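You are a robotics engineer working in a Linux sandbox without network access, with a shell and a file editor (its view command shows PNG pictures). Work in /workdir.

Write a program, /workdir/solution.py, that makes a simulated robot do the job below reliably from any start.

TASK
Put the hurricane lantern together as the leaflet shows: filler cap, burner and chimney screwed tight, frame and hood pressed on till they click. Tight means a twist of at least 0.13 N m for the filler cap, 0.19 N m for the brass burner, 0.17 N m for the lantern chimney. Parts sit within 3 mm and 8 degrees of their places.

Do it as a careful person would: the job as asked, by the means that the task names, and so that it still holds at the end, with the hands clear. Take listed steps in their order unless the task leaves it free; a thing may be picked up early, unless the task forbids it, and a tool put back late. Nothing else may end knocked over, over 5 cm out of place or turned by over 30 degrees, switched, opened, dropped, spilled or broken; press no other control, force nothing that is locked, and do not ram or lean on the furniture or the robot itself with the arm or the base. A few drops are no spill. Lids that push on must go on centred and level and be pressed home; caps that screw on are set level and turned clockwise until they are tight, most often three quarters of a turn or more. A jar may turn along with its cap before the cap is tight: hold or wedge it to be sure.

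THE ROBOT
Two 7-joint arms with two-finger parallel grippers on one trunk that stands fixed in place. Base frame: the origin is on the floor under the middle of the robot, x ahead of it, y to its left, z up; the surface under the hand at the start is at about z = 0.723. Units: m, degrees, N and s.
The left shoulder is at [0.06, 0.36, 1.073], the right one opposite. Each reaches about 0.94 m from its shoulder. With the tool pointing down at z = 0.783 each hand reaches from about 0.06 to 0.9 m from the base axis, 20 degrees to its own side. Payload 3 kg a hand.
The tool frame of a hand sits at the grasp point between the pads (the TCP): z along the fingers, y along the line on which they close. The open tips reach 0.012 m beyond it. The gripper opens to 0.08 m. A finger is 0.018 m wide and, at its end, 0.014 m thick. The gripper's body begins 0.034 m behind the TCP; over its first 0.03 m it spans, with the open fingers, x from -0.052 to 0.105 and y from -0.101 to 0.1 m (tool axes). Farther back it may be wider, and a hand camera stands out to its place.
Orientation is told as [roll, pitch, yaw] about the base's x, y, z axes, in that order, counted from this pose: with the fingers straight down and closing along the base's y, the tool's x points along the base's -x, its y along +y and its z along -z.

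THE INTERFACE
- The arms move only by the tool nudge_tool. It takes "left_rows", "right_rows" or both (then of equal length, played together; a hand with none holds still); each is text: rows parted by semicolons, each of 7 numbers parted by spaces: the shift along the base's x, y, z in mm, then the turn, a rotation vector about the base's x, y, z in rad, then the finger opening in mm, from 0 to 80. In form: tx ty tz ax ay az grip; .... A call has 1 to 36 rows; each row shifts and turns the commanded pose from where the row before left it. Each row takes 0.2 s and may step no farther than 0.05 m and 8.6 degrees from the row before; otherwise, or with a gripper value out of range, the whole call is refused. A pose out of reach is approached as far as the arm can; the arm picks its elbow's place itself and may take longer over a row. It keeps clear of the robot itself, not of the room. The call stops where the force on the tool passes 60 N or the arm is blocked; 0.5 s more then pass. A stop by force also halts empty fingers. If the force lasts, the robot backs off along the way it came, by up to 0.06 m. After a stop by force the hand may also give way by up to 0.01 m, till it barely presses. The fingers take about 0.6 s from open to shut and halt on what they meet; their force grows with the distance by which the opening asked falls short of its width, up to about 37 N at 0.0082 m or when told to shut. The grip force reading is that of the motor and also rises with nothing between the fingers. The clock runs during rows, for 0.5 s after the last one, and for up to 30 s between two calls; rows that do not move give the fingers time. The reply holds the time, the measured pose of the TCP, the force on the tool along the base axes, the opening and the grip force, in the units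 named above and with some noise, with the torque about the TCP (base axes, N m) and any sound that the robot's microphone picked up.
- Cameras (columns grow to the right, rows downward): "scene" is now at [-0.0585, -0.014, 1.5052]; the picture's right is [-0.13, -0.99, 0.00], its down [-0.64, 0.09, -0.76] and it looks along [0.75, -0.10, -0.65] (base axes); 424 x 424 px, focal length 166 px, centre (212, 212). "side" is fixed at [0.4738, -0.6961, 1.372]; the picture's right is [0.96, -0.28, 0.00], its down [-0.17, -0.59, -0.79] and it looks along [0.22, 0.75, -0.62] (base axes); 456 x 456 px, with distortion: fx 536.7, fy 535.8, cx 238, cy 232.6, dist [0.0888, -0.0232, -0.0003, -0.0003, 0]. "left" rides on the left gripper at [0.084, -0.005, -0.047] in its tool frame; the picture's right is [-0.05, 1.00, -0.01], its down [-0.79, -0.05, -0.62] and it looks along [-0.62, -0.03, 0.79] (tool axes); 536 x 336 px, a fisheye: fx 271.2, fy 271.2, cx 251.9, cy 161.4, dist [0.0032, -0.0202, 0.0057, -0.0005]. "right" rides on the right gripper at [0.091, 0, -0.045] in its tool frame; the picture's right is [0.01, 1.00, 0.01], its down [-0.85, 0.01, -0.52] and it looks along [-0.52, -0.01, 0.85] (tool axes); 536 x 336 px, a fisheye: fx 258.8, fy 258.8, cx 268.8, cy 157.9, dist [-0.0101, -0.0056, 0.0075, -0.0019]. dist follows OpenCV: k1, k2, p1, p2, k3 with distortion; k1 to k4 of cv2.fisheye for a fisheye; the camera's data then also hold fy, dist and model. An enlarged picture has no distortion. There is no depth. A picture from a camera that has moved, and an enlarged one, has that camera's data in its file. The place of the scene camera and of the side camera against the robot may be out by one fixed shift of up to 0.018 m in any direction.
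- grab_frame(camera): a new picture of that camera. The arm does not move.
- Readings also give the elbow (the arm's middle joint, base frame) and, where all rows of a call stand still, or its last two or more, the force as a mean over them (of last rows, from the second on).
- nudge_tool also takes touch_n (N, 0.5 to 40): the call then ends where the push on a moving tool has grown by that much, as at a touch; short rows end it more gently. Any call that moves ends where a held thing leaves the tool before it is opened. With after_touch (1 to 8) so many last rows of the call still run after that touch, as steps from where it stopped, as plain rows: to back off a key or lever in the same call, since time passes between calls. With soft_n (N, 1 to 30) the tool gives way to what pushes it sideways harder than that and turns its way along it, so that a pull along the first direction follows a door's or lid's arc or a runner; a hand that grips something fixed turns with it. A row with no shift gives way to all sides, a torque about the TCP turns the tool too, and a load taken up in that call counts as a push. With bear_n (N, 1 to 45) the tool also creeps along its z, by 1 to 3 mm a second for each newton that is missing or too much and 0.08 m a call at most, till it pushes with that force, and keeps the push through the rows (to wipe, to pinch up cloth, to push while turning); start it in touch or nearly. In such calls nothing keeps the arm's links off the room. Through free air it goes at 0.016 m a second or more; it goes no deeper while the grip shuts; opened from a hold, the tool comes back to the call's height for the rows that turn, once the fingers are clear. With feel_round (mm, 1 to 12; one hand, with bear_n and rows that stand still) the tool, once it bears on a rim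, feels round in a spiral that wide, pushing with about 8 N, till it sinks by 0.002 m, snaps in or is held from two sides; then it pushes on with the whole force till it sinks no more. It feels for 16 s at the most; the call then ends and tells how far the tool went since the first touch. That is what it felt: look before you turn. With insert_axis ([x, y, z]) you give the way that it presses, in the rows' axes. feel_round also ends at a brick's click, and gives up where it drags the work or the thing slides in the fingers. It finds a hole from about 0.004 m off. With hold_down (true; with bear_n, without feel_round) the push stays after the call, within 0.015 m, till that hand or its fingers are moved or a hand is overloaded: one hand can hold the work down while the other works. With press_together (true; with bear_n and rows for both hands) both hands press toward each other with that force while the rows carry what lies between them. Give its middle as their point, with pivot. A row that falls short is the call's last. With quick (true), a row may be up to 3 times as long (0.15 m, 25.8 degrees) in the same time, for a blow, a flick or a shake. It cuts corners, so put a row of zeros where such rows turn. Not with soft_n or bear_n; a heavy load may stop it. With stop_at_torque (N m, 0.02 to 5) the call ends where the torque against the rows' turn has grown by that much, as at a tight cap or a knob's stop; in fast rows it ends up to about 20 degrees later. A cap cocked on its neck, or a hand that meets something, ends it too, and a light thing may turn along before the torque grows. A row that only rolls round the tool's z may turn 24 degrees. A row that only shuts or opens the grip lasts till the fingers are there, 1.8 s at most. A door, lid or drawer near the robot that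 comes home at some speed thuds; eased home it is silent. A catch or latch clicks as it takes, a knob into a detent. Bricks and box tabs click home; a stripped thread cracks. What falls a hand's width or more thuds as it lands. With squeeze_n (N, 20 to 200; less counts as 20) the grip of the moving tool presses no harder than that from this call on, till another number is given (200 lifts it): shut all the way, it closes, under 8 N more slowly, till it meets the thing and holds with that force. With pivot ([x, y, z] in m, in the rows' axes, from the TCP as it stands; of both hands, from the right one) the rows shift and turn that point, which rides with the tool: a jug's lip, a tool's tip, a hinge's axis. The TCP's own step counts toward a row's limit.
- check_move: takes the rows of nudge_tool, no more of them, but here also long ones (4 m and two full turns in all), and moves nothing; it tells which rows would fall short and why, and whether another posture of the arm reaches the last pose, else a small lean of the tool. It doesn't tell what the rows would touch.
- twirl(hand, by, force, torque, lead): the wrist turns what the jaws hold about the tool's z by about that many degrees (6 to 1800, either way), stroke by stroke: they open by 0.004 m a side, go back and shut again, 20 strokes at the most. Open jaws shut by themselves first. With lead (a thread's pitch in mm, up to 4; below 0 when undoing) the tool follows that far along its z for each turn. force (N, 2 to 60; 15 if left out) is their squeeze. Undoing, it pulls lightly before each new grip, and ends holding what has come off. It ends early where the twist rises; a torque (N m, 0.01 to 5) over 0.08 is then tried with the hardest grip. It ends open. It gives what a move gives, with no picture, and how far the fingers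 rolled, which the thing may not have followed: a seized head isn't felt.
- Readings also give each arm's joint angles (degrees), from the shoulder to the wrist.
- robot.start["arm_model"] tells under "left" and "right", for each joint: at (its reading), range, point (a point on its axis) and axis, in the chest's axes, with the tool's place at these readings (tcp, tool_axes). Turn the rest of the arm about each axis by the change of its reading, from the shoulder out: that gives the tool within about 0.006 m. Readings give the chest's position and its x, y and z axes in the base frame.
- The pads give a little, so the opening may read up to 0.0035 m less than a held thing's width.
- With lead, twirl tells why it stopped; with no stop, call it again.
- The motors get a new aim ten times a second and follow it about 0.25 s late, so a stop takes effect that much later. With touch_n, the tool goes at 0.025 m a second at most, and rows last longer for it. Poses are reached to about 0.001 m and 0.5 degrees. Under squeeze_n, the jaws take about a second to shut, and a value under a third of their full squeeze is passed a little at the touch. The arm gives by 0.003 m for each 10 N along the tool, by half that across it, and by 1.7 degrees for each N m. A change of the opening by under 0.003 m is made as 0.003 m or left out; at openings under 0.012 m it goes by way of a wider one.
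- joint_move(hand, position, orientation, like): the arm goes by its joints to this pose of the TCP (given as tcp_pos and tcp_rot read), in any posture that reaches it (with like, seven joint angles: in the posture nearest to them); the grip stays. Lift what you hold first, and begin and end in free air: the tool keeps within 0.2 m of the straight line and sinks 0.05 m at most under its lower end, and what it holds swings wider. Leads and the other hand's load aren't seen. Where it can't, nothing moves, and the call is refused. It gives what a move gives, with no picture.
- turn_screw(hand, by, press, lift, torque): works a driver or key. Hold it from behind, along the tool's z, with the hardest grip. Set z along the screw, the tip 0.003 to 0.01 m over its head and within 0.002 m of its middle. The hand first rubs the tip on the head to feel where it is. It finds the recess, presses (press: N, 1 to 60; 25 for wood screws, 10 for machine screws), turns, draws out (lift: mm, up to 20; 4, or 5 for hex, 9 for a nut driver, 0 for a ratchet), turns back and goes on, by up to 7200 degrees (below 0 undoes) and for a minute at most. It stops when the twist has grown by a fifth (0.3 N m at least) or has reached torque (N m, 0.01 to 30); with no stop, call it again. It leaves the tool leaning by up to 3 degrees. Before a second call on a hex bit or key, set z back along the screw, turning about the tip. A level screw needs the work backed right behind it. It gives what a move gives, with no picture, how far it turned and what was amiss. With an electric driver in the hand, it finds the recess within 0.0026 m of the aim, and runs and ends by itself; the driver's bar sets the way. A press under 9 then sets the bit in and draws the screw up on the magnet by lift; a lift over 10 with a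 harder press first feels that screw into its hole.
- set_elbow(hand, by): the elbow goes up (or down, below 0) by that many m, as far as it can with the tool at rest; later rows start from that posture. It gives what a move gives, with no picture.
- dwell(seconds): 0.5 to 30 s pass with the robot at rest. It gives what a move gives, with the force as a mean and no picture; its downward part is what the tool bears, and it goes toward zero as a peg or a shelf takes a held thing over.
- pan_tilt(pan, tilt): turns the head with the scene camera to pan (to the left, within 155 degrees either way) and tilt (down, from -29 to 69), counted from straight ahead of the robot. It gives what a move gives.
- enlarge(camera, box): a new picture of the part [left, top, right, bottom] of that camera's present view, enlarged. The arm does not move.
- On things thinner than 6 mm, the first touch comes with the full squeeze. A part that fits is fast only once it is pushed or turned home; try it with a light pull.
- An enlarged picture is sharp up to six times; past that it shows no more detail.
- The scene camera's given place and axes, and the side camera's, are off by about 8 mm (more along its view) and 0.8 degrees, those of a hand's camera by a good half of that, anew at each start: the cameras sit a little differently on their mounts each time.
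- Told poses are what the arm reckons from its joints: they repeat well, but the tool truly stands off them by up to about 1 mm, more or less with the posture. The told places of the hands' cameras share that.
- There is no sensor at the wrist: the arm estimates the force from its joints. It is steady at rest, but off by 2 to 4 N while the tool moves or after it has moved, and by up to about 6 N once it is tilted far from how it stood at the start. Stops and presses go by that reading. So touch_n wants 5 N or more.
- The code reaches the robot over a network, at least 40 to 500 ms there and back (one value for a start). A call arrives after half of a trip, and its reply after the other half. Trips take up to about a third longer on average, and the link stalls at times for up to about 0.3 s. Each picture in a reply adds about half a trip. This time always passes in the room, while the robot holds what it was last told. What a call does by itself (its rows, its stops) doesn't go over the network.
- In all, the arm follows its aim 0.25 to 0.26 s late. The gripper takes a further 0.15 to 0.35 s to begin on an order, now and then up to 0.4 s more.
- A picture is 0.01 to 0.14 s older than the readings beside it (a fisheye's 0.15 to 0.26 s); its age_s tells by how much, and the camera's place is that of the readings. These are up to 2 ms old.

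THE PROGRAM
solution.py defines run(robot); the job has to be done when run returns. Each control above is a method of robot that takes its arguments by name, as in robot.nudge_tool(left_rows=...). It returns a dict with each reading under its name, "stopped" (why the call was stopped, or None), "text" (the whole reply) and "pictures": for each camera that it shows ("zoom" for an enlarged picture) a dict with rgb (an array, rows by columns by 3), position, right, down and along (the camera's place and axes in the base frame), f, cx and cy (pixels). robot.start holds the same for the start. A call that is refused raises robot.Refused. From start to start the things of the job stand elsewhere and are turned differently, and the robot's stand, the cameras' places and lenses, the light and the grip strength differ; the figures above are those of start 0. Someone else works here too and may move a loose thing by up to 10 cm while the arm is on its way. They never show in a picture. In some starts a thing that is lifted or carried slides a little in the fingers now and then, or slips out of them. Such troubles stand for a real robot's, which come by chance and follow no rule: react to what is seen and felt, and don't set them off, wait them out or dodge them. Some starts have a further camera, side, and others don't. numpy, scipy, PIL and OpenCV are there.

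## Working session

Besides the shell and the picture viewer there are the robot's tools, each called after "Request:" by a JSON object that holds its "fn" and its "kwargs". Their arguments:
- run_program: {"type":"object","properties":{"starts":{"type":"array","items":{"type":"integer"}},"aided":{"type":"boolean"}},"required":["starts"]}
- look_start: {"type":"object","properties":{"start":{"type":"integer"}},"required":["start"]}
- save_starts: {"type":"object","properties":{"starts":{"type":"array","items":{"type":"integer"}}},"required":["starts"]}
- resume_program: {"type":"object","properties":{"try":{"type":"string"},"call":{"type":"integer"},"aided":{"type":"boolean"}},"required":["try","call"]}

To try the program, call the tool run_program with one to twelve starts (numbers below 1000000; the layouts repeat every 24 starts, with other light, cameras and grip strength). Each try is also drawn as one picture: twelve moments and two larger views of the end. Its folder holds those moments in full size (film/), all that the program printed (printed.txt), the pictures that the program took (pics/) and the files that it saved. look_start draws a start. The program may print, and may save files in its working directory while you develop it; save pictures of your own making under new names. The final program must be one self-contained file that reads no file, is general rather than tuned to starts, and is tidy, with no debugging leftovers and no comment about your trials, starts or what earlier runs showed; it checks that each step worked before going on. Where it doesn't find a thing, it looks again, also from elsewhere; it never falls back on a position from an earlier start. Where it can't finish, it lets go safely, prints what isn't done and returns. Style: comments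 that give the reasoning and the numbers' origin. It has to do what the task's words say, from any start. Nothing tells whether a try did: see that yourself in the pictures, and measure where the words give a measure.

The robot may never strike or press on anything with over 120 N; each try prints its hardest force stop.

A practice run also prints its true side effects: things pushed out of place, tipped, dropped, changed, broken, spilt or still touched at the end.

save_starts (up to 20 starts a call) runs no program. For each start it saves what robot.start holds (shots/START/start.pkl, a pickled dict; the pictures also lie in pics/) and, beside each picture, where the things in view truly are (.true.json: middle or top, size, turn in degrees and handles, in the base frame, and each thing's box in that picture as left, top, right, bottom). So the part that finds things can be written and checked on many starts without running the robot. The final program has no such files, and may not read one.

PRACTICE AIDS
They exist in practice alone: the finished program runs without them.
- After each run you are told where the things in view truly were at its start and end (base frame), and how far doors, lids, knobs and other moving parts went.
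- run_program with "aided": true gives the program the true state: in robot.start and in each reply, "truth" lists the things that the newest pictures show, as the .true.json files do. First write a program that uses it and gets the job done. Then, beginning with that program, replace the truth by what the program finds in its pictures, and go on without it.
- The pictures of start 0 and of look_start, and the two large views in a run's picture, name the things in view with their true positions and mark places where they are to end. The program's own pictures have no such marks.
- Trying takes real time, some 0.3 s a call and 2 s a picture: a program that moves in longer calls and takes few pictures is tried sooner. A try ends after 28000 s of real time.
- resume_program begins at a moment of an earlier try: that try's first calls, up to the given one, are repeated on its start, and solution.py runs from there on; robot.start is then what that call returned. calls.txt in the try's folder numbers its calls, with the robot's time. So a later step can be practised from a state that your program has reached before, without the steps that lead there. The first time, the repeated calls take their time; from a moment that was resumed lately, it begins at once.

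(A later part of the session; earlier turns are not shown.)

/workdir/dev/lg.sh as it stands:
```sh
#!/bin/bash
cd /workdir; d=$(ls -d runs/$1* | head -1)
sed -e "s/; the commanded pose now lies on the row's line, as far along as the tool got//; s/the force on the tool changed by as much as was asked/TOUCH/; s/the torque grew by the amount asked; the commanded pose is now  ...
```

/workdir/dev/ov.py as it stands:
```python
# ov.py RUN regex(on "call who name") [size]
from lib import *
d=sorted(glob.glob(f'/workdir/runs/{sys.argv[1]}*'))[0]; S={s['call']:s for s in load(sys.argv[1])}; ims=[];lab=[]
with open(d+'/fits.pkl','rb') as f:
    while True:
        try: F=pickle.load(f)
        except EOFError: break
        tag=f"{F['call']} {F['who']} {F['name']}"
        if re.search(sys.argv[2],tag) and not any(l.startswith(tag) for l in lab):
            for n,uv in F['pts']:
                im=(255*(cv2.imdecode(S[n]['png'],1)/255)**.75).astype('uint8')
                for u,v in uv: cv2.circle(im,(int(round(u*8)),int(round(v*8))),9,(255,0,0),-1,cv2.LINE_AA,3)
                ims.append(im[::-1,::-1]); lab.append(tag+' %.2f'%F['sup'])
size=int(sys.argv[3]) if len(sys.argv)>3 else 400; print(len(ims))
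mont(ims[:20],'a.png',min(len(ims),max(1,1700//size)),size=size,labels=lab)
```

```bash
cd /workdir && dev/lg.sh 037_start88 | grep '<< inspect' | head -5 | cut -c1-190; dev/lg.sh 037_start88 | awk '/CHECK.* globe/,0' | grep -E 'plan|TOUCH|TROUB|set_down|let_go|<< ins|force on' | head -40 | cut -c1-170
```

```text
<< inspect cap high home off [-0.2 -0.2 1.] tilt 0.6 T:tank [715, 71, 742] y-110 t0 z[717, 766] | T:cap [675, 86, 759] y-127 t0 z[751, 766]
<< inspect burner high home off [-0.1 0. 0.1] tilt 0.4 T:tank [727, 97, 742] y-76 t0 z[717, 766] | T:burner [727, 97, 767] y178 t0 z[751, 783]
<< inspect wick high home off [-1.5 0.1 0.4] tilt 1.9 T:tank [727, 97, 742] y-76 t0 z[717, 766] | T:wick [727, 97, 773] y144 t0 z[745, 800]
<< inspect cone high home off [0.1 0. 0.3] tilt 0.2 T:tank [727, 97, 742] y-76 t0 z[717, 766] | T:cone [727, 97, 777] y109 t0 z[751, 802]
<< inspect plate high home off [-0.6 0.1 0.3] tilt 0.3 T:tank [727, 97, 742] y-76 t0 z[717, 766] | T:plate [726, 97, 782] y-18 t0 z[777, 786]
<< plan right lean 20 cost 0.7 w52 from tilt 0 T:globe [816, -13, 755] y-170 t0 z[717, 793]
 #436 lower t804/2.8 r [708. 98.5 871.7] [-9.3 -34.5 33.5] F[-0.6 -0.6 -1.5] Mz0.05 w50.0 ["row 2: TOUCH"]
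 #441 lower t808/3.1 r [713.9 90.2 869.8] [0.3 -35.1 27.8] F[1.8 -0.1 -0.9] Mz0.04 w50.0 ["row 5: TOUCH"]
 #446 lower t812/3.4 r [714.4 89.2 870.3] [4.4 -33.4 25.4] F[-1.5 -1.7 -0.7] Mz-0.02 w50.0 ["row 4: TOUCH"]
 #451 lower t816/2.7 r [706.4 95. 870.] [-2.8 -36.6 29.6] F[-0.1 0.3 -0.5] Mz-0.04 w50.0 ["row 4: TOUCH"]
 #456 lower t820/3.5 r [702.6 92.5 870.1] [-1.4 -37.3 28.7] F[-0.6 -1.3 0.9] Mz0.08 w50.0 ["row 4: TOUCH"]
 #461 lower t824/3.5 r [698.8 94.3 869.7] [-2.5 -36.9 29.4] F[-2.3 -1.6 -0.9] Mz0.0 w50.0 ["row 5: TOUCH"]
 #466 lower t829/4.0 r [696.4 92.5 870.] [-0.7 -37. 28.3] F[-0.7 -1.8 -1.1] Mz0.08 w50.0 ["row 5: TOUCH"]
 #471 lower t833/3.9 r [694.9 91.8 870.2] [0.2 -37.3 27.7] F[0.1 -1.5 -0.4] Mz0.13 w50.0 ["row 5: TOUCH"]
 #476 lower t837/4.0 r [691. 91.9 870.] [1.6 -36.8 26.9] F[0.4 -2. -0.2] Mz0.13 w50.0 ["row 5: TOUCH"]
 #481 lower t841/4.0 r [690.3 93.6 870.2] [1.8 -37.7 26.7] F[-0.1 -2.1 1.3] Mz0.12 w50.0 ["row 4: TOUCH"]
 #486 lower t846/4.1 r [684.4 93.3 870.] [0.9 -37. 27.3] F[2.5 -2.5 0.] Mz0.14 w50.0 ["row 5: TOUCH"]
 #491 lower t850/3.9 r [683.9 96.8 869.7] [-0.5 -36.6 28.1] F[-0.2 -1.9 0.3] Mz0.08 w50.0 ["row 5: TOUCH"]
 #496 lower t854/3.4 r [684.3 94.5 869.6] [0.3 -37.2 27.9] F[-0.5 -1.3 -1.3] Mz0.04 w50.0 ["row 4: TOUCH"]
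 #501 lower t858/6.7 r [680.3 97.9 869.5] [-0.3 -37.1 28.2] F[0.5 -1.7 0.4] Mz0.08 w50.0 ["row 6: TOUCH"]
 #506 lower t863/3.9 r [676.8 94.7 869.6] [0.8 -37.3 27.5] F[0. -0.3 -0.8] Mz0.05 w50.0 ["row 5: TOUCH"]
!! TROUBLE insert it does not go in T:globe [681, 98, 825] y-167 t5 z[783, 867]
>> let_go (1380s)
 #508 let_go t865/1.7 r [676.4 94.7 884.7] [0.9 -37.3 27.5] F[0.7 -0.8 -1.1] Mz-0.07 w50.0 
>> set_down (1381s)
 #510 set_down t871/3.4 r [801.4 -18.5 813.7] [0.8 -38.1 28.4] F[0. -2.7 0.5] Mz0.13 w50.0 ["row 6: TOUCH"]
 #514 let_go t878/1.2 r [784.7 -26.8 871.2] [0.8 -38. 28.4] F[-1.5 -3.6 -0.7] Mz0.06 w75.0 
<< inspect plate high missing off [39.7 -5.8 1.] tilt 0.3 T:tank [687, 101, 742] y-74 t0 z[717, 766] | T:plate [829, -7, 722] y-18 t0 z[717, 726]
<< inspect plate high missing off [138.8 -106.6 -56.7] tilt 1.3 T:tank [687, 101, 742] y-74 t0 z[717, 766] | T:plate [829, -7, 722] y-18 t0 z[717, 726]
<< plan left lean 30 cost 9.3 w19 from tilt 0 T:plate [829, -7, 722] y-18 t0 z[717, 726]
 #558 pick t987/2.6 l [828.1 22.4 772.9] [-2.8 -29.5 16.4] F[2. 0.8 1.6] Mz-0.18 w29.6 ["row 3: TOUCH"]
!! TROUBLE pick the fingers met something on the way down to it T:plate [830, -6, 722] y-17 t0 z[717, 726]
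>> let_go (1531s)
 #560 let_go t991/3.3 l [833.6 19.6 803.] [-4.9 -28.9 17.5] F[1.2 0.5 0.] Mz-0.19 w37.6 
<< inspect plate high missing off [145.5 -107.6 -57.1] tilt 0.9 T:tank [687, 101, 742] y-74 t0 z[717, 766] | T:plate [835, -7, 722] y-20 t0 z[717, 726]
<< plan left lean 30 cost 9.7 w19 from tilt 0 T:plate [835, -7, 722] y-20 t0 z[717, 726]
 #602 travel t1088/8.1 l [828.1 6.8 803.7] [-4.8 -31.9 15.7] F[1.3 1.2 3.4] Mz-0.11 w29.7 [row 7: the force on the tool passed its limit at 68 N (the readings are from af
!! TROUBLE pick row 7: the force on the tool passed its limit at 68 N (the readings are from after the stop); the commanded pose is now the measured one T:plate [867, 1, 
>> let_go (1673s)
 #604 let_go t1091/3.4 l [827.5 6.6 831.2] [-4. -31.6 15.3] F[0.6 1.5 0.5] Mz-0.28 w37.8 
<< inspect plate high missing off [177.4 -101.5 -56.7] tilt 0.8 T:tank [687, 101, 742] y-74 t0 z[717, 766] | T:plate [867, -2, 722] y-8 t0 z[717, 726]
<< plan right lean -45 cost 5.9 w3 ASIDE [694. 277. 717.] tilt 0 from tilt 0 T:guard [854, -137, 742] y-129 t0 z[716, 768]
>> set_down (1845s)
 #658 set_down t1236/3.9 r [704.7 239.6 774.1] [0.4 44.9 -159.7] F[2.4 -2.5 1.2] Mz0.09 w2.2 
<< plan x lean 0 cost 999 from tilt 0 T:plate [877, 19, 722] y-21 t0 z[717, 726]
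```

```bash
cd /workdir && dev/lg.sh 037_start88 | awk '/CHECK.* globe/,/#447 /' | grep -A30 '>> pick' | cut -c1-150; cd dev;  python3 ov.py 037_start88 '^(431|433|438) check' 450
```

```text
>> pick globe (1193s)
<< plan right lean 20 cost 0.7 w52 from tilt 0 T:globe [816, -13, 755] y-170 t0 z[717, 793]
 #425 travel t790/1.4 r [816.6 -11.4 813.9] [0.1 -20.2 29.9] F[-2.9 -1.3 -0.8] Mz0.15 w67.0 
 fit pick globe [815. -12.3 716.3] d [-0.2 -0.1 0.6] tilt 0.1 sup 0.50 err[-1. 0.6 -0.8] t0
 #427 pick t791/0.6 r [816.6 -11.4 814.1] [0.1 -20.2 29.9] F[-3. -1.3 -0.8] Mz0.15 w67.0 
 #428 pick t793/1.0 r [816.3 -11.9 799.4] [0.1 -20.2 29.9] F[-0.8 -0.2 -2.3] Mz0.05 w67.0 
 #429 pick t795/1.8 {squeeze_n: 20} r [816.3 -11.9 799.5] [0.1 -20.2 29.9] F[-0.9 -0.2 -2.4] Mz0.04 w51.2 
 #430 pick t797/1.9 r [816.2 -11.6 819.4] [0.1 -20.2 29.9] F[-0.7 0. -1.2] Mz-0.05 w51.2 
 fit check_hold globe [814.8 -12.4 736.1] d [-0.2 -0.2 -0.1] tilt 0.1 sup 0.47 err[-1.2 0.6 -0.9] t0
 fit check_hold globe [814.8 -12.4 736.1] d [-0.2 -0.3 -0.1] tilt 0.1 sup 0.48 err[-1.3 0.6 -0.9] t0
>> insert globe (1201s)
 #432 travel t800/3.2 r [727. 99.4 880.5] [0.1 -20.2 29.4] F[-0.7 -1.7 -2.6] Mz-0.1 w50.0 
 fit check_hold globe [725.8 98. 796.7] d [0.2 -0.7 -0.5] tilt 0.9 sup 0.18 err[-1.6 0.4 4.3] t1
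 fit check_hold globe [718.2 99.3 796.5] d [-7.4 0.6 -0.7] tilt 16.8 sup 0.47 err[2.2 1.3 -4.2] t1
 fit lower tank [725.3 97.5 716.4] d [-0.3 -0.3 -0.1] tilt 0.0 yaw -75.7 sup 0.57 err[-1.7 0.5 -0.6] t0
 #435 lower t802/3.4 r [708.6 99.9 876.5] [-9.3 -34.7 33.5] F[-2.8 -1.1 4.9] Mz0.11 w50.0 
 #436 lower t804/2.8 r [708. 98.5 871.7] [-9.3 -34.5 33.5] F[-0.6 -0.6 -1.5] Mz0.05 w50.0 ["row 2: TOUCH"]
 #437 insert t805/2.6 r [709.2 98.4 871.8] [-9.9 -34.2 33.8] F[-0.5 -0.4 -1.8] Mz0.05 w50.0 
 fit check_hold globe [724. 97.6 788.8] d [-0.8 -0.2 -0.] tilt 1.4 sup 0.30 err[5.5 2.4 12.] t11
 fit check_hold globe [726.4 94.3 787.3] d [1.7 -3.6 -1.5] tilt 8.6 sup 0.35 err[5.1 3.5 6.8] t11
 fit lower tank [725.7 97. 716.1] d [0.5 -0.5 -0.4] tilt 0.0 yaw -75.7 sup 0.60 err[-1.3 -0. -0.9] t0
 #440 lower t806/3.8 r [713.9 89.8 872.4] [0.4 -35.1 27.7] F[-0.2 -2. -2.2] Mz0.15 w50.0 
 #441 lower t808/3.1 r [713.9 90.2 869.8] [0.3 -35.1 27.8] F[1.8 -0.1 -0.9] Mz0.04 w50.0 ["row 5: TOUCH"]
 #442 insert t809/2.7 r [714. 90.2 873.3] [0.4 -35.1 27.8] F[0.6 -1. -2.2] Mz0.01 w50.0 
 fit check_hold globe [728.1 95.9 788.9] d [2.2 -1.6 0.8] tilt 3.9 sup 0.33 err[6.1 4.5 5.9] t6
 fit check_hold globe [726.6 93.1 787.9] d [0.7 -4.5 -0.3] tilt 7.7 sup 0.37 err[7.7 5.1 2.8] t6
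 fit lower tank [724.9 97.4 716.1] d [-0.8 0.4 0.] tilt 0.0 yaw -75.6 sup 0.60 err[-1.1 0.4 -0.9] t0
 #445 lower t811/3.0 r [713.9 88.8 871.9] [4.5 -33.4 25.4] F[1.6 -1.6 -3.2] Mz0.11 w50.0 
 #446 lower t812/3.4 r [714.4 89.2 870.3] [4.4 -33.4 25.4] F[-1.5 -1.7 -0.7] Mz-0.02 w50.0 ["row 4: TOUCH"]
 #447 insert t813/2.6 r [713.7 89.2 872.8] [4.4 -33.4 25.4] F[-1.1 -0.3 -2.6] Mz-0.05 w50.0 
3
```

View /workdir/view/a.png

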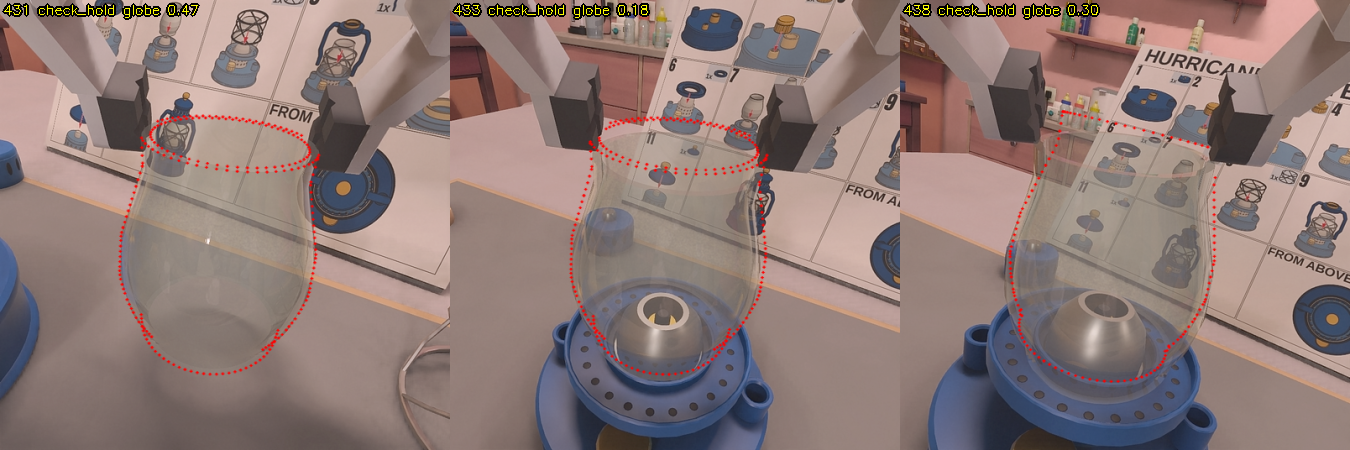

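```bash
cd /workdir && wc -l src/*.py && cat src/e_arms.py
```

```text
   102 src/a_geometry.py
   178 src/b_shapes.py
   189 src/c_parts.py
   309 src/d_vision.py
   242 src/e_arms.py
   337 src/f_bench.py
   377 src/g_handling.py
   203 src/h_job.py
  1937 total
# --------------------------------------------------------------------------------------
# The arms: their reach, their bulk, their moves and their cameras.
# --------------------------------------------------------------------------------------

class Trouble(Exception):
    """A step did not go as planned."""


class Box:
    def __init__(self, pose, low, high):
        self.pose, self.low, self.high = pose, np.minimum(low, high), np.maximum(low, high)

    def hides(self, points, eye, margin=1.5):
        p = self.pose.local(points)
        ray = self.pose.local(eye) - p + 1e-9
        a, b = (self.low - margin - p) / ray, (self.high + margin - p) / ray
        return np.maximum(np.minimum(a, b).max(-1), 0) < np.minimum(np.maximum(a, b).min(-1), 1)


# Corners in tool axes, from the data sheet and from pictures that one hand took of the other.
# A finger's y counts from its pad's face.
FINGER = [((-9, 0, -8), (9, 14.5, 12)), ((-10, 5, -17), (10, 21, -8)), ((-10.5, 7, -36), (10.5, 26, -17))]
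PALM = [((-21, -102, -105), (21, 102, -34)), ((-53, -18, -90), (0, 18, -45)),
        ((-46, -46, -270), (46, 46, -100)), ((-75, 0, -155), (0, 75, -105))]
CAMERA = [((72, -22, -92), (116, 22, -47)), ((20, -8, -105), (80, 8, -65))]
# Balls that cover the forearm, which passes the wrist on one side: how far behind it, how far aside, radius.
FOREARM = [(0, 0, 65), (0, 80, 60), (80, 75, 60), (160, 45, 65), (240, 5, 70)]
FULL_STRETCH = 717.0  # shoulder to wrist; the links add up to 719


def finger_corners(opening):
    return [[(x, side * (y + opening / 2), z) for x, y, z in corners] for corners in FINGER for side in (1, -1)]


def hand_points(opening):
    """Points all over the hand, closer on the fingers."""
    points = []
    for boxes, spacing in ((finger_corners(opening), 4), (PALM + CAMERA, 12)):
        for low, high in boxes:
            block = grid(*(np.linspace(a, b, 2 + int(abs(b - a) / spacing)) for a, b in zip(low, high)))
            points.append(block[((block == low) | (block == high)).any(1)])
    return np.vstack(points)


def finger_outline(opening):
    """The straight edges of the fingers that their own hand's camera sees, measured in its pictures."""
    lines = opening / 2 * Y + np.array([
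        [(8.8, 9.7, -4.9), (8.8, 9.6, 10.35)], [(8.8, 1.5, 10.35), (8.8, 14.5, 10.35)],
        [(8.8, 8.7, -4.9), (-8.8, 8.7, -5.1)], [(-8.8, 1.5, -5.1), (-8.8, 8.7, -5.1)],
        [(8.8, 1.5, -4.9), (8.8, 8.7, -4.9)], [(-8.8, 7.8, -5.1), (-10, 16.9, -21)],
        [(8.8, 14.5, 10.35), (8.8, 14.7, -4.9)], [(8.8, 15.8, -4.9), (10.4, 26.75, -24)]])
    return Shape([Lines(lines), Lines(lines * [1, -1, 1])])


class Link:
    """The line to the robot, with its newest readings and the clicks heard so far."""

    def __init__(self, robot):
        self.robot, self.readings, self.clicks = robot, robot.start, 0

    def call(self, name, **arguments):
        try:
            reply = getattr(self.robot, name)(**arguments)
        except self.robot.Refused as refusal:
            raise Trouble(f"{name} was refused: {refusal}")
        if "left_tcp_pos" in reply:
            self.readings = reply
        self.clicks += bool(re.search("heard:.*(snap|click)", reply["text"]))
        return reply


class Arm:
    def __init__(self, link, name):
        self.link, self.name = link, name
        self.side = 1 if name == "left" else -1
        self.opening = 80.0
        start = link.robot.start
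        chest = Pose(1000 * np.array(start["chest position"]), np.array(start["chest axes"]).T)
        model = start["arm_model"][name]
        self.zero = np.radians(model["at"])
        self.low, self.high = np.radians(model["range"]).T
        self.pivots = chest(1000 * np.array(model["point"]))
        self.axes = unit(np.array(model["axis"])) @ chest.R.T
        self.zero_tool = chest @ Pose(1000 * np.array(model["tcp"]), np.array(model["tool_axes"]).T)
        self.shoulder = self.pivots[0]
        picture = start["pictures"][name]
        self.lens = picture["f"], np.array([picture["cx"], picture["cy"]]), picture["rgb"].shape[1::-1]
        self.camera_seat = self.pose.inverse() @ camera_pose(picture)
        self.mount = Mount()
        self.aim = self.pose  # rows count from this commanded pose; the tool hunts round it by 0.5 mm

    # ---- readings

    def read(self, what):
        return np.array(self.link.readings[f"{self.name}_{what}"], float)

    @property
    def pose(self):
        turn = Rotation.from_euler("xyz", self.read("tcp_rot"), degrees=True).as_matrix()
        return Pose(1000 * self.read("tcp_pos"), turn @ DOWN)

    @property
    def width(self):
        return 1000 * float(self.read("gripper_width"))

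    @property
    def force(self):
        return self.read("wrist_force")

    @property
    def twist(self):
        return self.read("wrist_torque")[2]

    def rolled(self, start):
        return heading(start.R.T @ self.aim.R[:, 0])

    def bearing(self, point):
        return heading(point - self.shoulder)

    def distance(self, points):
        return np.linalg.norm((points - self.shoulder)[..., :2], axis=-1)

    # ---- reach

    def chain(self, joints):
        """Tool pose and joint axes for many postures at once."""
        R, p = np.eye(3)[None].repeat(len(joints), 0), np.zeros((len(joints), 3))
        axes, pivots = [], []
        for axis, pivot, turn in zip(self.axes, self.pivots, (joints - self.zero).T):
            axes.append(R @ axis)
            pivots.append(R @ pivot + p)
            R = R @ rot(turn[:, None] * axis)
            p = pivots[-1] - R @ pivot
        return R @ self.zero_tool.p + p, R @ self.zero_tool.R, np.stack(axes, 1), np.stack(pivots, 1)

    def solve(self, poses):
        """Postures for tool poses, and the slack of each: how many mm the arm could still stretch,
        less if a joint is near its stop (1 mm a degree). Below 0 the pose is out of reach."""
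        p, R = np.array([pose.p for pose in poses]), np.array([pose.R for pose in poses])
        usual = np.radians([0, 35, 0, 95, 0, 50, 0])  # elbow up, hand down over the table
        joints = usual[None].repeat(len(p), 0)
        joints[:, 0] = np.arctan2(*(p - self.shoulder)[:, 1::-1].T) * self.axes[0, 2]
        _, now, axes, _ = self.chain(joints)
        own = now.transpose(0, 2, 1) @ R
        roll = np.arctan2(own[:, 1, 0] - own[:, 0, 1], own[:, 0, 0] + own[:, 1, 1])
        middle = (self.low[6] + self.high[6]) / 2
        roll *= np.sign((axes[:, 6] * now[:, :, 2]).sum(1))
        joints[:, 6] = middle + np.radians(wrap(np.degrees(roll - middle)))
        for _ in range(25):
            at, now, axes, pivots = self.chain(joints)
            miss = np.c_[(p - at) / 300, rotvec(R @ now.transpose(0, 2, 1))]
            slopes = np.concatenate([np.cross(axes, at[:, None] - pivots) / 300, axes], 2)
            normal = slopes.transpose(0, 2, 1) @ slopes + 0.002 * np.eye(6)
            step = (slopes @ np.linalg.solve(normal, miss[..., None]))[..., 0]
            joints = joints + step / np.maximum(1, np.abs(step).max(1, keepdims=True) / 0.4)
            joints[:, 3] = np.maximum(joints[:, 3], np.radians(30))  # the arm is straight at 27
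        stretch = FULL_STRETCH - np.linalg.norm(pivots[:, 4] + p - at - self.shoulder, axis=1)
        stops = np.degrees(np.minimum(joints - self.low, self.high - joints).min(1)) - 4
        slack = np.minimum(stretch, stops)
        return joints, np.where(np.linalg.norm(miss, axis=1) < 0.01, slack, np.minimum(slack, -1))

    def bulk(self, poses, joints, points):
        """Where the points that ride with the tool are at each pose, and the forearm's underside."""
        _, _, axes, pivots = self.chain(joints)
        wrist, back = pivots[:, 4], -axes[:, 4] * np.sign(self.axes[4] @ (self.pivots[4] - self.pivots[3]))
        dome = unit(grid(range(-3, 4), range(-3, 4), (-3, -1)))
        balls = [(wrist + behind * back - aside * axes[:, 5])[:, None] + radius * dome
                 for behind, aside, radius in FOREARM]
        return np.concatenate([[pose(points) for pose in poses], *balls], 1, dtype=np.float32)

    # ---- moves

    def move(self, *poses, step=5.0, turn=8.0, jaws=None, **options):
        """Goes through the poses with at most step mm and turn degrees a row, comes to rest, and then
        sets the jaws. Tells whether one of the stops that were asked for ended the move."""
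        rows, first = [], self.aim
        for pose in poses:
            distance, angle = self.aim.gap(pose)
            count = max(1, int(np.ceil(max(distance / step, angle / turn))))
            rows += [(*(pose.p - self.aim.p) / count, *rotvec(pose.R @ self.aim.R.T) / count, self.opening)] * count
            self.aim = pose
        rows += [(0, 0, 0, 0, 0, 0, self.opening)] * (2 if poses else 0)
        if jaws is not None:
            self.opening = min(jaws, 80.0)
            rows.append((0, 0, 0, 0, 0, 0, self.opening))
        last, self.aim = self.aim, first
        for start in range(0, len(rows), 36):
            text = ";".join(" ".join(f"{value:.5f}" for value in row) for row in rows[start:start + 36])
            reply = self.link.call("nudge_tool", **{f"{self.name}_rows": text}, **options)
            stopped = reply["stopped"] or "out of reach" in reply["text"] and "it is out of reach"
            if stopped:
                self.aim = self.pose
                if "row's line" in reply["text"]:  # a touch leaves the commanded pose on its line
                    way = last.p - first.p
                    self.aim = first.toward(last, (self.pose.p - first.p) @ way / (way @ way))
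                if "asked" in stopped and options.keys() & {"touch_n", "stop_at_torque"}:
                    return True
                raise Trouble(stopped)
        self.aim = last
        return False

    def shift(self, by, **options):
        return self.move(self.aim.moved(by), **options)

    def roll(self, angle, turn, **options):
        """About the fingers' axis; clockwise, seen from the wrist, for an angle above 0."""
        return self.move(self.aim @ Pose(R=about(Z, angle)), turn=turn, **options)

    def ease(self, **options):
        """Takes all load off the tool."""
        self.move(self.pose, **options)

    def raise_elbow(self):
        """The elbow wanders sideways from move to move, but the plans reckon with it up."""
        planned = self.chain(self.solve([self.pose])[0])[3][0, 3]
        if np.linalg.norm(planned - 1000 * self.read("elbow")) > 40:
            self.link.call("set_elbow", hand=self.name, by=0.2)

    def press(self, push, unloaded, rounds=4):
        """Bears down with this push (N) and with none sideways, or till something gives way.
        unloaded is the force reading in free air.
        Far out, the arm gives by 0.55 mm a newton and, as it does, strays outward by 0.3 of that."""
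        outward, level = unit((self.pose.p - self.shoulder) * [1, 1, 0]), self.pose.p[2]
        for _ in range(rounds):
            force = self.force - unloaded
            if (abs(push - force[2]) < 3 and np.hypot(*force[:2]) < 4) or self.pose.p[2] < level - 1:
                break
            self.shift(0.55 * (force[2] - push) * (Z + 0.3 * outward) + 0.15 * force * [1, 1, 0])

    # ---- pictures

    def look(self, point, radius, at_fingers=False):
        """An enlarged picture of as much of the ball round a point as the camera has in view."""
        q = self.mount.correct(self.pose @ self.camera_seat).local(point)
        f, centre, size = self.lens
        half = np.clip(f * np.arcsin(min(1, radius / np.linalg.norm(q))), size[0] / 12, size[1] / 2)
        middle = centre + f * np.arctan2(np.hypot(q[0], q[1]), q[2]) * unit(q[:2])
        middle = np.clip(middle, half, np.array(size) - half)
        box = [int(value) for value in (*(middle - half), *(middle + half))]
        picture = self.link.call("enlarge", camera=self.name, box=box)["pictures"]["zoom"]
        blockers = [] if at_fingers else finger_corners(self.width) + PALM[:1]
        return View(picture, self.mount, [Box(self.pose, *corners) for corners in blockers])
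```

```bash
cd /workdir && cat src/g_handling.py
```

```text
# --------------------------------------------------------------------------------------
# Handling: choosing a grasp, picking a part up and lowering it into its seat.
# --------------------------------------------------------------------------------------

TOUCH = 6  # N, just over what the force reading wanders by on the move
# Where to try again if a part stops on a rim. The seats leave 0.5 to 1.4 mm of play.
HOPS = [0 * X] + [radius * about(Z, turn) @ X for radius, turns in (
    (0.9, (0, 180, 60, 240, 120, 300)), (1.7, (0, 180, 35, 215, 145, 325, 90, 270))) for turn in turns]


# An arm, its grip, the tool's pose in the part's axes, and where the part goes: to its seat, or aside.
Plan = collections.namedtuple("Plan", "cost arm grip grasp goal aside")
BLOCKED = 100  # the cost of a hand that would stand 4 mm deep in something
HARD = 70  # more than the longest way to right a part costs


def cheapest(plans):
    return min(plans, key=lambda plan: plan.cost)


@contextlib.contextmanager
def supposing(thing, pose):
    """For planning: as if a thing stood at that pose, or (None) were not there."""
    thing.pose, pose = pose, thing.pose
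    yield
    thing.pose = pose


def gaps(spots, points):
    """How far each spot is from the nearest of the points, seen from above; more than 120 mm makes no odds."""
    return np.minimum(cKDTree(points[:, :2]).query(spots[:, :2], distance_upper_bound=120)[0], 120)


def awkwardness(arm, tools):
    """Other things being equal, the fingers point down and the camera is on the robot's side."""
    return [angle_between(tool.axis, -Z) / 60 + (wrap(heading(tool.R[:, 1]) - 90 - arm.bearing(tool.p)) / 130) ** 2
            for tool in tools]


class Fitter(Bench):
    def __init__(self, robot):
        super().__init__(robot)
        self.spot = None  # where the lantern is to be built
        self.origin = self.grip = None  # where the part in the hand was taken from, and how
        self.stray = 0 * X  # how far off the lantern's axis the next part's mate has come to rest

    # ---- planning

    def grasp_costs(self, arm, part, grip, pose):
        """The tool poses of a grip on a part that stands so, and their costs by azimuth and lean."""
        tools = [pose @ grip.grasp(*way) for way in itertools.product(part.azimuths, grip.leans)]
        costs = self.relief(part).costs(arm, tools, grip.opening) + awkwardness(arm, tools)
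        return tools, costs.reshape(len(part.azimuths), -1)

    def plan(self, part, goal, arms):
        """The arm and the grasp that suit both where a part is and where it is to go, and the goal
        turned about its axis as suits them. Only for the tank does that turn matter."""
        turns, plans = wrap(part.azimuths - part.azimuths[:, None]), []
        for arm, (rank, grip) in itertools.product(arms, enumerate(part.grips)):
            taking, leaving = (self.grasp_costs(arm, part, grip, pose)[1]
                               for pose in (part.pose, goal.moved(grip.short * Z)))
            costs = taking[:, None] + leaving + abs(turns[..., None]) / 25 * (part is self.lantern)
            take, leave, lean = np.unravel_index(costs.argmin(), costs.shape)
            plans.append(Plan(costs.min() + 8 * rank + 0.3 * (arm is not self.arm), arm, grip,
                              grip.grasp(part.azimuths[take], grip.leans[lean]),
                              goal @ Pose(R=about(Z, turns[take, leave])), aside=False))
        return cheapest(plans)

    def free_spots(self, part):
        """A few spots apart on the felt, and how bad each is: cramped, or hard to reach from above."""
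        spots = self.felt(part.shape.extent + 20)
        costs = 20 * ramp(gaps(spots, self.clutter(part)) - part.shape.extent, 60, 0) ** 2
        costs += (np.maximum(np.min([arm.distance(spots) for arm in self.arms], 0) - 700, 0) / 25) ** 2
        costs += 30 * (gaps(spots, part.middle[None]) < 60) * (not part.fallen)  # else it is moved for nothing
        for _ in range(6):
            spot = spots[costs.argmin()]
            yield spot, costs.min()
            costs = costs + BLOCKED * (gaps(spots, spot[None]) < 60)

    def rightings(self, part, arms):
        """Ways to leave a part at the origin. The hand leans one way to take it and the other way to let it go,
        so that it then drops to the most upright rest that it can."""
        for arm, grip in itertools.product(arms, part.usable_grips):
            hand = hand_points(grip.opening)
            for lean, taking in zip(grip.leans, self.grasp_costs(arm, part, grip, part.pose)[1].T):
                grasp = grip.grasp(part.azimuths[taking.argmin()], lean)
                for end_lean in range(-60, 90, 5) if taking.min() < BLOCKED else ():
                    R = about(grip.PIVOT, end_lean) @ DOWN @ grasp.R.T
                    goal = Pose(part.shape.rest(R), R)
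                    fall = max(0, 1 - (goal @ grasp)(hand)[:, 2].min())  # if the hand meets the felt first
                    rest = part.rest_from(goal.tilt)
                    wish = (rest - part.rests[0]) / 4 + abs(goal.tilt - rest) / 6 + (fall / 8) ** 2
                    yield Plan(taking.min() + wish, arm, grip, grasp, goal.moved(fall * Z), aside=True)

    def plan_aside(self, part, arms):
        """The best way to set a part down on free felt, for a better grasp or out of the way."""
        places, cramped = zip(*((Pose(spot, about(Z, yaw)), cost)
                                for spot, cost in self.free_spots(part) for yaw in range(0, 360, 20)))
        relief, best = self.relief(part), Plan(BLOCKED, *[None] * 5)
        for way in sorted(self.rightings(part, arms), key=lambda way: way.cost):
            if way.cost + min(cramped) > best.cost - 2:
                break
            goals = [place @ way.goal for place in places]
            tools = [goal @ way.grasp for goal in goals]
            costs = way.cost + relief.costs(way.arm, tools, way.grip.opening) + awkwardness(way.arm, tools) + cramped
            for k in costs.argsort()[:12]:
                if costs[k] < best.cost - 2:
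                    best = cheapest([best, way._replace(cost=costs[k] + self.sequel(part, goals[k]), goal=goals[k])])
        return best

    def sequel(self, part, goal):
        """How much worse than usual the next grasp will be, if a part is let go there."""
        with supposing(part, part.settled(goal, self.board.pose.p[2])):
            if part.fallen:
                cost = min(self.grasp_costs(arm, part, grip, part.pose)[1].min()
                           for arm in self.arms for grip in part.spare_grips[:1])
            else:
                cost = self.plan_direct(part, self.arms).cost
        return np.clip(cost - 15, 0, 30)

    def plan_direct(self, part, arms):
        """Held by one side, a part is let go with a finger close to what it goes over: no fault of the grasp."""
        return self.plan(part, self.seat(part, part.entry if part.off_axis else part.lowered), arms)

    def next_plan(self, part, arms):
        """Straight to its seat, unless a part has fallen or cannot go there in any grasp that it now allows."""
        direct = self.plan_direct(part, arms)
        if direct.cost < BLOCKED / 2 and not part.fallen:
            return direct
        return cheapest([direct._replace(cost=max(direct.cost, HARD)), self.plan_aside(part, arms)])

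    def gettable(self, part):
        return any(way.cost < HARD - 15 for way in self.rightings(part, self.arms))

    def obstacle(self, part):
        """The nearest thing that can be carried off and without which a hand could get at the part."""
        things = [thing for thing in self.standing(part) if thing is not self.stands and thing.grips]
        for thing in sorted(things, key=lambda thing: gaps(part.middle[None], thing.cloud)[0])[:3]:
            with supposing(thing, None):
                if self.gettable(part):
                    return thing

    def plan_shove(self, part):
        """The arm, the pose of its shut fingers and the way to push a part to where a hand can get at it.
        Along its axis is best, since it does not roll then."""
        cloud, before, after = part.cloud, self.relief(), self.relief(part)
        level = max(cloud[:, 2].min() + 2.5, cloud[:, 2].max() - 40)  # low, but with the palm over the part
        ways = sorted((about(Z, turn) @ X for turn in range(0, 360, 20)),
                      key=lambda way: way[0] / 4 - abs(way @ part.pose.axis))
        for length, way, arm in itertools.product((40, 80, 120), ways, self.arms):
            if after.depths(np.linspace(cloud + 8 * way, cloud + length * way, 8))[0].max() > 3:
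                continue
            tip = np.r_[(part.middle - (((part.middle - cloud) @ way).max() + 20) * way)[:2], level]
            stances = [DOWN, tool_axes(arm.bearing(tip), 42), *(tool_axes(yaw, 25) for yaw in range(-120, 121, 40))]
            tools = [Pose(tip - TIP * R[:, 2], R @ about(Z, turn)) for R in stances for turn in range(0, 360, 30)]
            tools = [tool.moved(abs(tool.R[2, :2]) @ FINGER[0][1][:2] * Z) for tool in tools]  # by its low corner
            costs = before.costs(arm, tools, 0) + awkwardness(arm, tools)
            costs += after.costs(arm, [tool.moved((length + 8) * way) for tool in tools], 0)
            with supposing(part, part.pose.moved(length * way)):
                if costs.min() < 20 and self.gettable(part):
                    return arm, tools[costs.argmin()], length * way

    def seat(self, part, height):
        """Over the part's seat, with its foot at this height over the tank's."""
        return self.lantern.pose @ Pose([*part.seat.p[:2], height])

    def felt(self, margin):
        half = self.board.shape.cloud.max(0) - margin
        return self.board.pose(grid(np.arange(-half[0], half[0], 6), np.arange(-half[1], half[1], 6), [0]))

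    def clutter(self, but):
        return np.vstack([thing.cloud for thing in self.standing(but)])

    def choose_spot(self):
        """Where to build: on the felt, near enough for one hand to work on it from straight above and for
        the other to reach it, and where the growing lantern bars the way to no part."""
        radius = self.lantern.shape.radius
        spots = self.felt(radius + 6)
        # With the fingers straight down, a hand reaches 790 mm from its shoulder.
        near, far = np.sort([arm.distance(spots) for arm in self.arms], 0)
        costs = (np.maximum(near - 720, 0) / 25) ** 2 + (np.maximum(far - 760, 0) / 60) ** 2
        costs += 30 * ramp(gaps(spots, self.clutter(self.lantern)) - radius, 30, 0) ** 4
        top = self.lantern.shape.height
        for part in self.loose:
            options = []
            for arm, grip in itertools.product(self.arms, part.usable_grips) if part.pose else ():
                with supposing(self.lantern, None):
                    tools, own = self.grasp_costs(arm, part, grip, part.pose)
                best = own.argsort(None)[:25]
                tools = [tools[k] for k in best]
                bulks = arm.bulk(tools, arm.solve(tools)[0], hand_points(grip.opening))
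                for cost, bulk in zip(own.flat[best], bulks):
                    if cost < min(own.min() + 10, HARD):
                        room = gaps(spots, bulk[bulk[:, 2] < spots[0, 2] + top + 8]) - radius
                        options.append(cost + 10 * ramp(room, 20, -20) ** 2 + 20 * part.handled * (room < 12))
            costs += np.min(options, 0) if options else 0
            top = max(top, part.seat.p[2] + part.shape.height)
        spot = spots[costs.argmin()]
        # The filler neck faces the robot, and the frame will stand across the way that the hands come.
        return Pose(spot, about(Z, np.mean([arm.bearing(spot) for arm in self.arms]) - 90))

    # ---- picking up

    def pick(self, part, plan):
        if not plan.cost < BLOCKED:
            raise Trouble("no hand can get at it")
        arm, self.grip, grasp = plan.arm, plan.grip, plan.grasp
        arm.opening = self.grip.opening
        tool = part.pose @ grasp
        self.travel(tool.moved((part.cloud[:, 2].max() + TIP + 10 - tool.p[2]) * Z))
        # A last look: someone may have moved the part, and the arm's error differs with its posture.
        view = arm.look(part.middle, part.shape.extent + 12).past(*self.standing(part))
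        found = fit(part.shape, [view], part.pose, shift=0.6, tilt=0.3)
        if found.support < (0.3 if part.propped else 0.5) * part.clarity or found.pose.gap(part.pose)[0] > 3:
            raise Trouble("it has been moved")
        part.pose, tool = found.pose, found.pose @ grasp
        arm.move(tool.moved((arm.aim.p[2] - tool.p[2]) * Z))
        tool = tool.moved(-self.grip.feel * Z)
        if arm.move(tool, step=4, touch_n=TOUCH):
            if arm.pose.p[2] > tool.p[2] + 7:
                raise Trouble("the fingers met something on the way down to it")
            arm.shift(0.4 * Z)
        elif self.grip.feel:  # off its stand, the plate would show the finger its hole's edge
            arm.shift(1.2 * Z)
        arm.move(jaws=0, squeeze_n=part.squeeze)
        self.load, self.hold, self.origin = part, arm.pose.inverse() @ part.pose, part.pose
        self.hold.p[1] = grasp.inverse().p[1]  # the fingers centre it
        part.handled = True
        self.check_grip()
        arm.shift((8 if part is self.lantern else 20) * Z)
        self.check_hold()

    def check_grip(self):
        """The pads give, so the opening may read up to 3.5 mm under the part's width."""
        if not max(1, self.grip.width - 3.5) < self.arm.width < self.grip.width + 3:
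            raise Trouble("it is not in the fingers as it should be")

    def check_hold(self):
        """Measures how the part sits in the fingers: much as it was taken, unless it has slid."""
        self.check_grip()
        arm, shape = self.arm, self.load.shape
        guess = arm.pose @ self.hold
        views = [arm.look(guess(shape.middle), shape.extent + 12)]
        firm = fit(shape, views, guess, shift=0.5, tilt=1.5)
        slid = fit(shape, views, guess, blurs=(6, *WIDE), shift=4, tilt=10)
        self.hold = arm.pose.inverse() @ (slid if slid.support > 1.15 * firm.support else firm).pose

    @property
    def carried(self):
        return Thing(self.load.shape, self.arm.pose @ self.hold)

    # ---- putting down

    def release(self, way=25 * Z):
        self.load.pose = self.carried.pose
        self.arm.ease(jaws=max(self.grip.opening, self.arm.width + 8))
        self.load = None
        self.arm.shift(way, step=8)

    def set_down(self, pose):
        """The fingers then back out along their own line, in case the part has toppled against them."""
        self.travel(pose.moved(8 * Z) @ self.hold.inverse())
        self.arm.shift(-11 * Z, step=2, touch_n=TOUCH + 2)
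        self.release(5 * Z - 30 * self.arm.pose.axis)

    def insert(self, part, R):
        """Lowers the part in the hand, turned so, till it is in its seat or can fall there."""
        arm, lowered = self.arm, part.lowered + self.grip.short

        def tool(height):
            return Pose(self.seat(part, height)(self.stray), R) @ self.hold.inverse()

        def lower(hop):
            self.check_hold()
            view = arm.look(self.seat(part, part.seat.p[2]).p, 80).past(self.carried)
            if len(Match(view, self.lantern.shape, self.lantern.pose, 1.0, 0).points) > 40:  # a level hand sees past it
                self.follow_lantern([view], shift=0.7)
            arm.move(tool(part.entry + 3).moved(hop))
            way = part.entry + 3 - lowered + (0 if part.off_axis else 2.5)
            arm.shift(-way * Z, step=2, touch_n=TOUCH)
            return self.carried.pose.p[2] - self.seat(part, lowered).p[2]

        self.travel(tool(part.entry + 12))
        tried = []
        for hop in HOPS:
            tried.append(lower(hop))
            if tried[-1] < min(2.2, (part.entry - part.lowered) / 2):
                break
            arm.move(tool(part.entry + 4).moved(hop))
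        else:
            if not (part.twist or part.off_axis):  # these may yet drop in as they are turned or let go
                raise Trouble("it does not go in")
            lower(HOPS[np.argmax(np.array(tried) < min(tried) + 1)])
        self.release()

    def move_tank(self):
        """Brings the tank to the spot to build on. From far off, a hand can only draw it nearer, and
        needs a second go to turn it."""
        self.spot = self.spot or self.choose_spot()
        tank, spot = self.lantern, self.spot
        for _ in range(4):
            distance, angle = tank.pose.gap(spot)
            if distance < 12 and angle < 18:
                return
            self.take_over(self.plan(tank, spot, self.arms).arm)
            plan = self.plan(tank, spot, [self.arm])
            self.pick(tank, plan)
            self.set_down(plan.goal)
            tank.pose = plan.goal
            self.measure_lantern()
        raise Trouble("it does not stay where it is put")

    def take_over(self, arm, newest=None):
        """Each arm errs in its own way, so it measures the lantern for itself."""
        self.use(arm)
        if self.measured_by is not arm:
            self.measure_lantern(newest)

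    def size_up(self, part, planner):
        """A plan that rests on a close look by the arm that is to carry it out."""
        plan = planner(part, self.arms)
        self.take_over(plan.arm if plan.cost < BLOCKED else self.nearer_arm(part.middle))
        self.locate(part)
        return planner(part, [self.arm])

    def put_aside(self, part, plan):
        self.pick(part, plan)
        self.set_down(plan.goal)
        part.pose = part.settled(plan.goal, self.board.pose.p[2])

    def clear_away(self, thing):
        if thing is self.lantern:
            self.spot = None
            self.move_tank()
        else:
            self.put_aside(thing, self.size_up(thing, self.plan_aside))

    def shove(self, part, arm, tool, way):
        self.use(arm)
        arm.opening = 0
        self.travel(tool.moved(20 * Z))
        if not arm.move(tool, tool.moved(way + 8 * unit(way)), step=3, touch_n=2 * TOUCH):
            part.pose = part.pose.moved(way)
        arm.shift(20 * Z - 3 * unit(way))

    def put_on(self, part):
        if not part.pose:
            raise Trouble("it is nowhere to be seen")
        for other in self.loose[:0:-1]:  # whatever has fallen on the lantern comes off first
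            if other.pose and np.hypot(*self.lantern.pose.local(other.middle)[:2]) < self.lantern.shape.radius:
                self.clear_away(other)
        for _ in range(6):  # from upside down, it takes two or three goes to right a part
            plan = self.size_up(part, self.next_plan)
            if plan.cost >= HARD and self.next_plan(part, self.arms).cost < plan.cost - 1:
                continue  # it is for the other arm
            hard = plan.cost >= HARD and not self.gettable(part)
            if hard and (push := self.plan_shove(part)):
                self.shove(part, *push)
            elif hard and (obstacle := self.obstacle(part)):
                self.clear_away(obstacle)
            elif plan.aside:
                self.put_aside(part, plan)
            else:
                self.pick(part, plan)
                return self.insert(part, plan.goal.R)
        raise Trouble("it cannot be got into a good grasp")

    def let_go(self):
        """Puts back what is still in the hand, and draws the hand up."""
        arm = self.arm
        if self.load:
            arm.shift(10 * Z)
            if arm.width > 1:
                self.set_down(self.origin)
        self.load = None
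        arm.ease(jaws=arm.width + 8)
        arm.shift(30 * Z)
```

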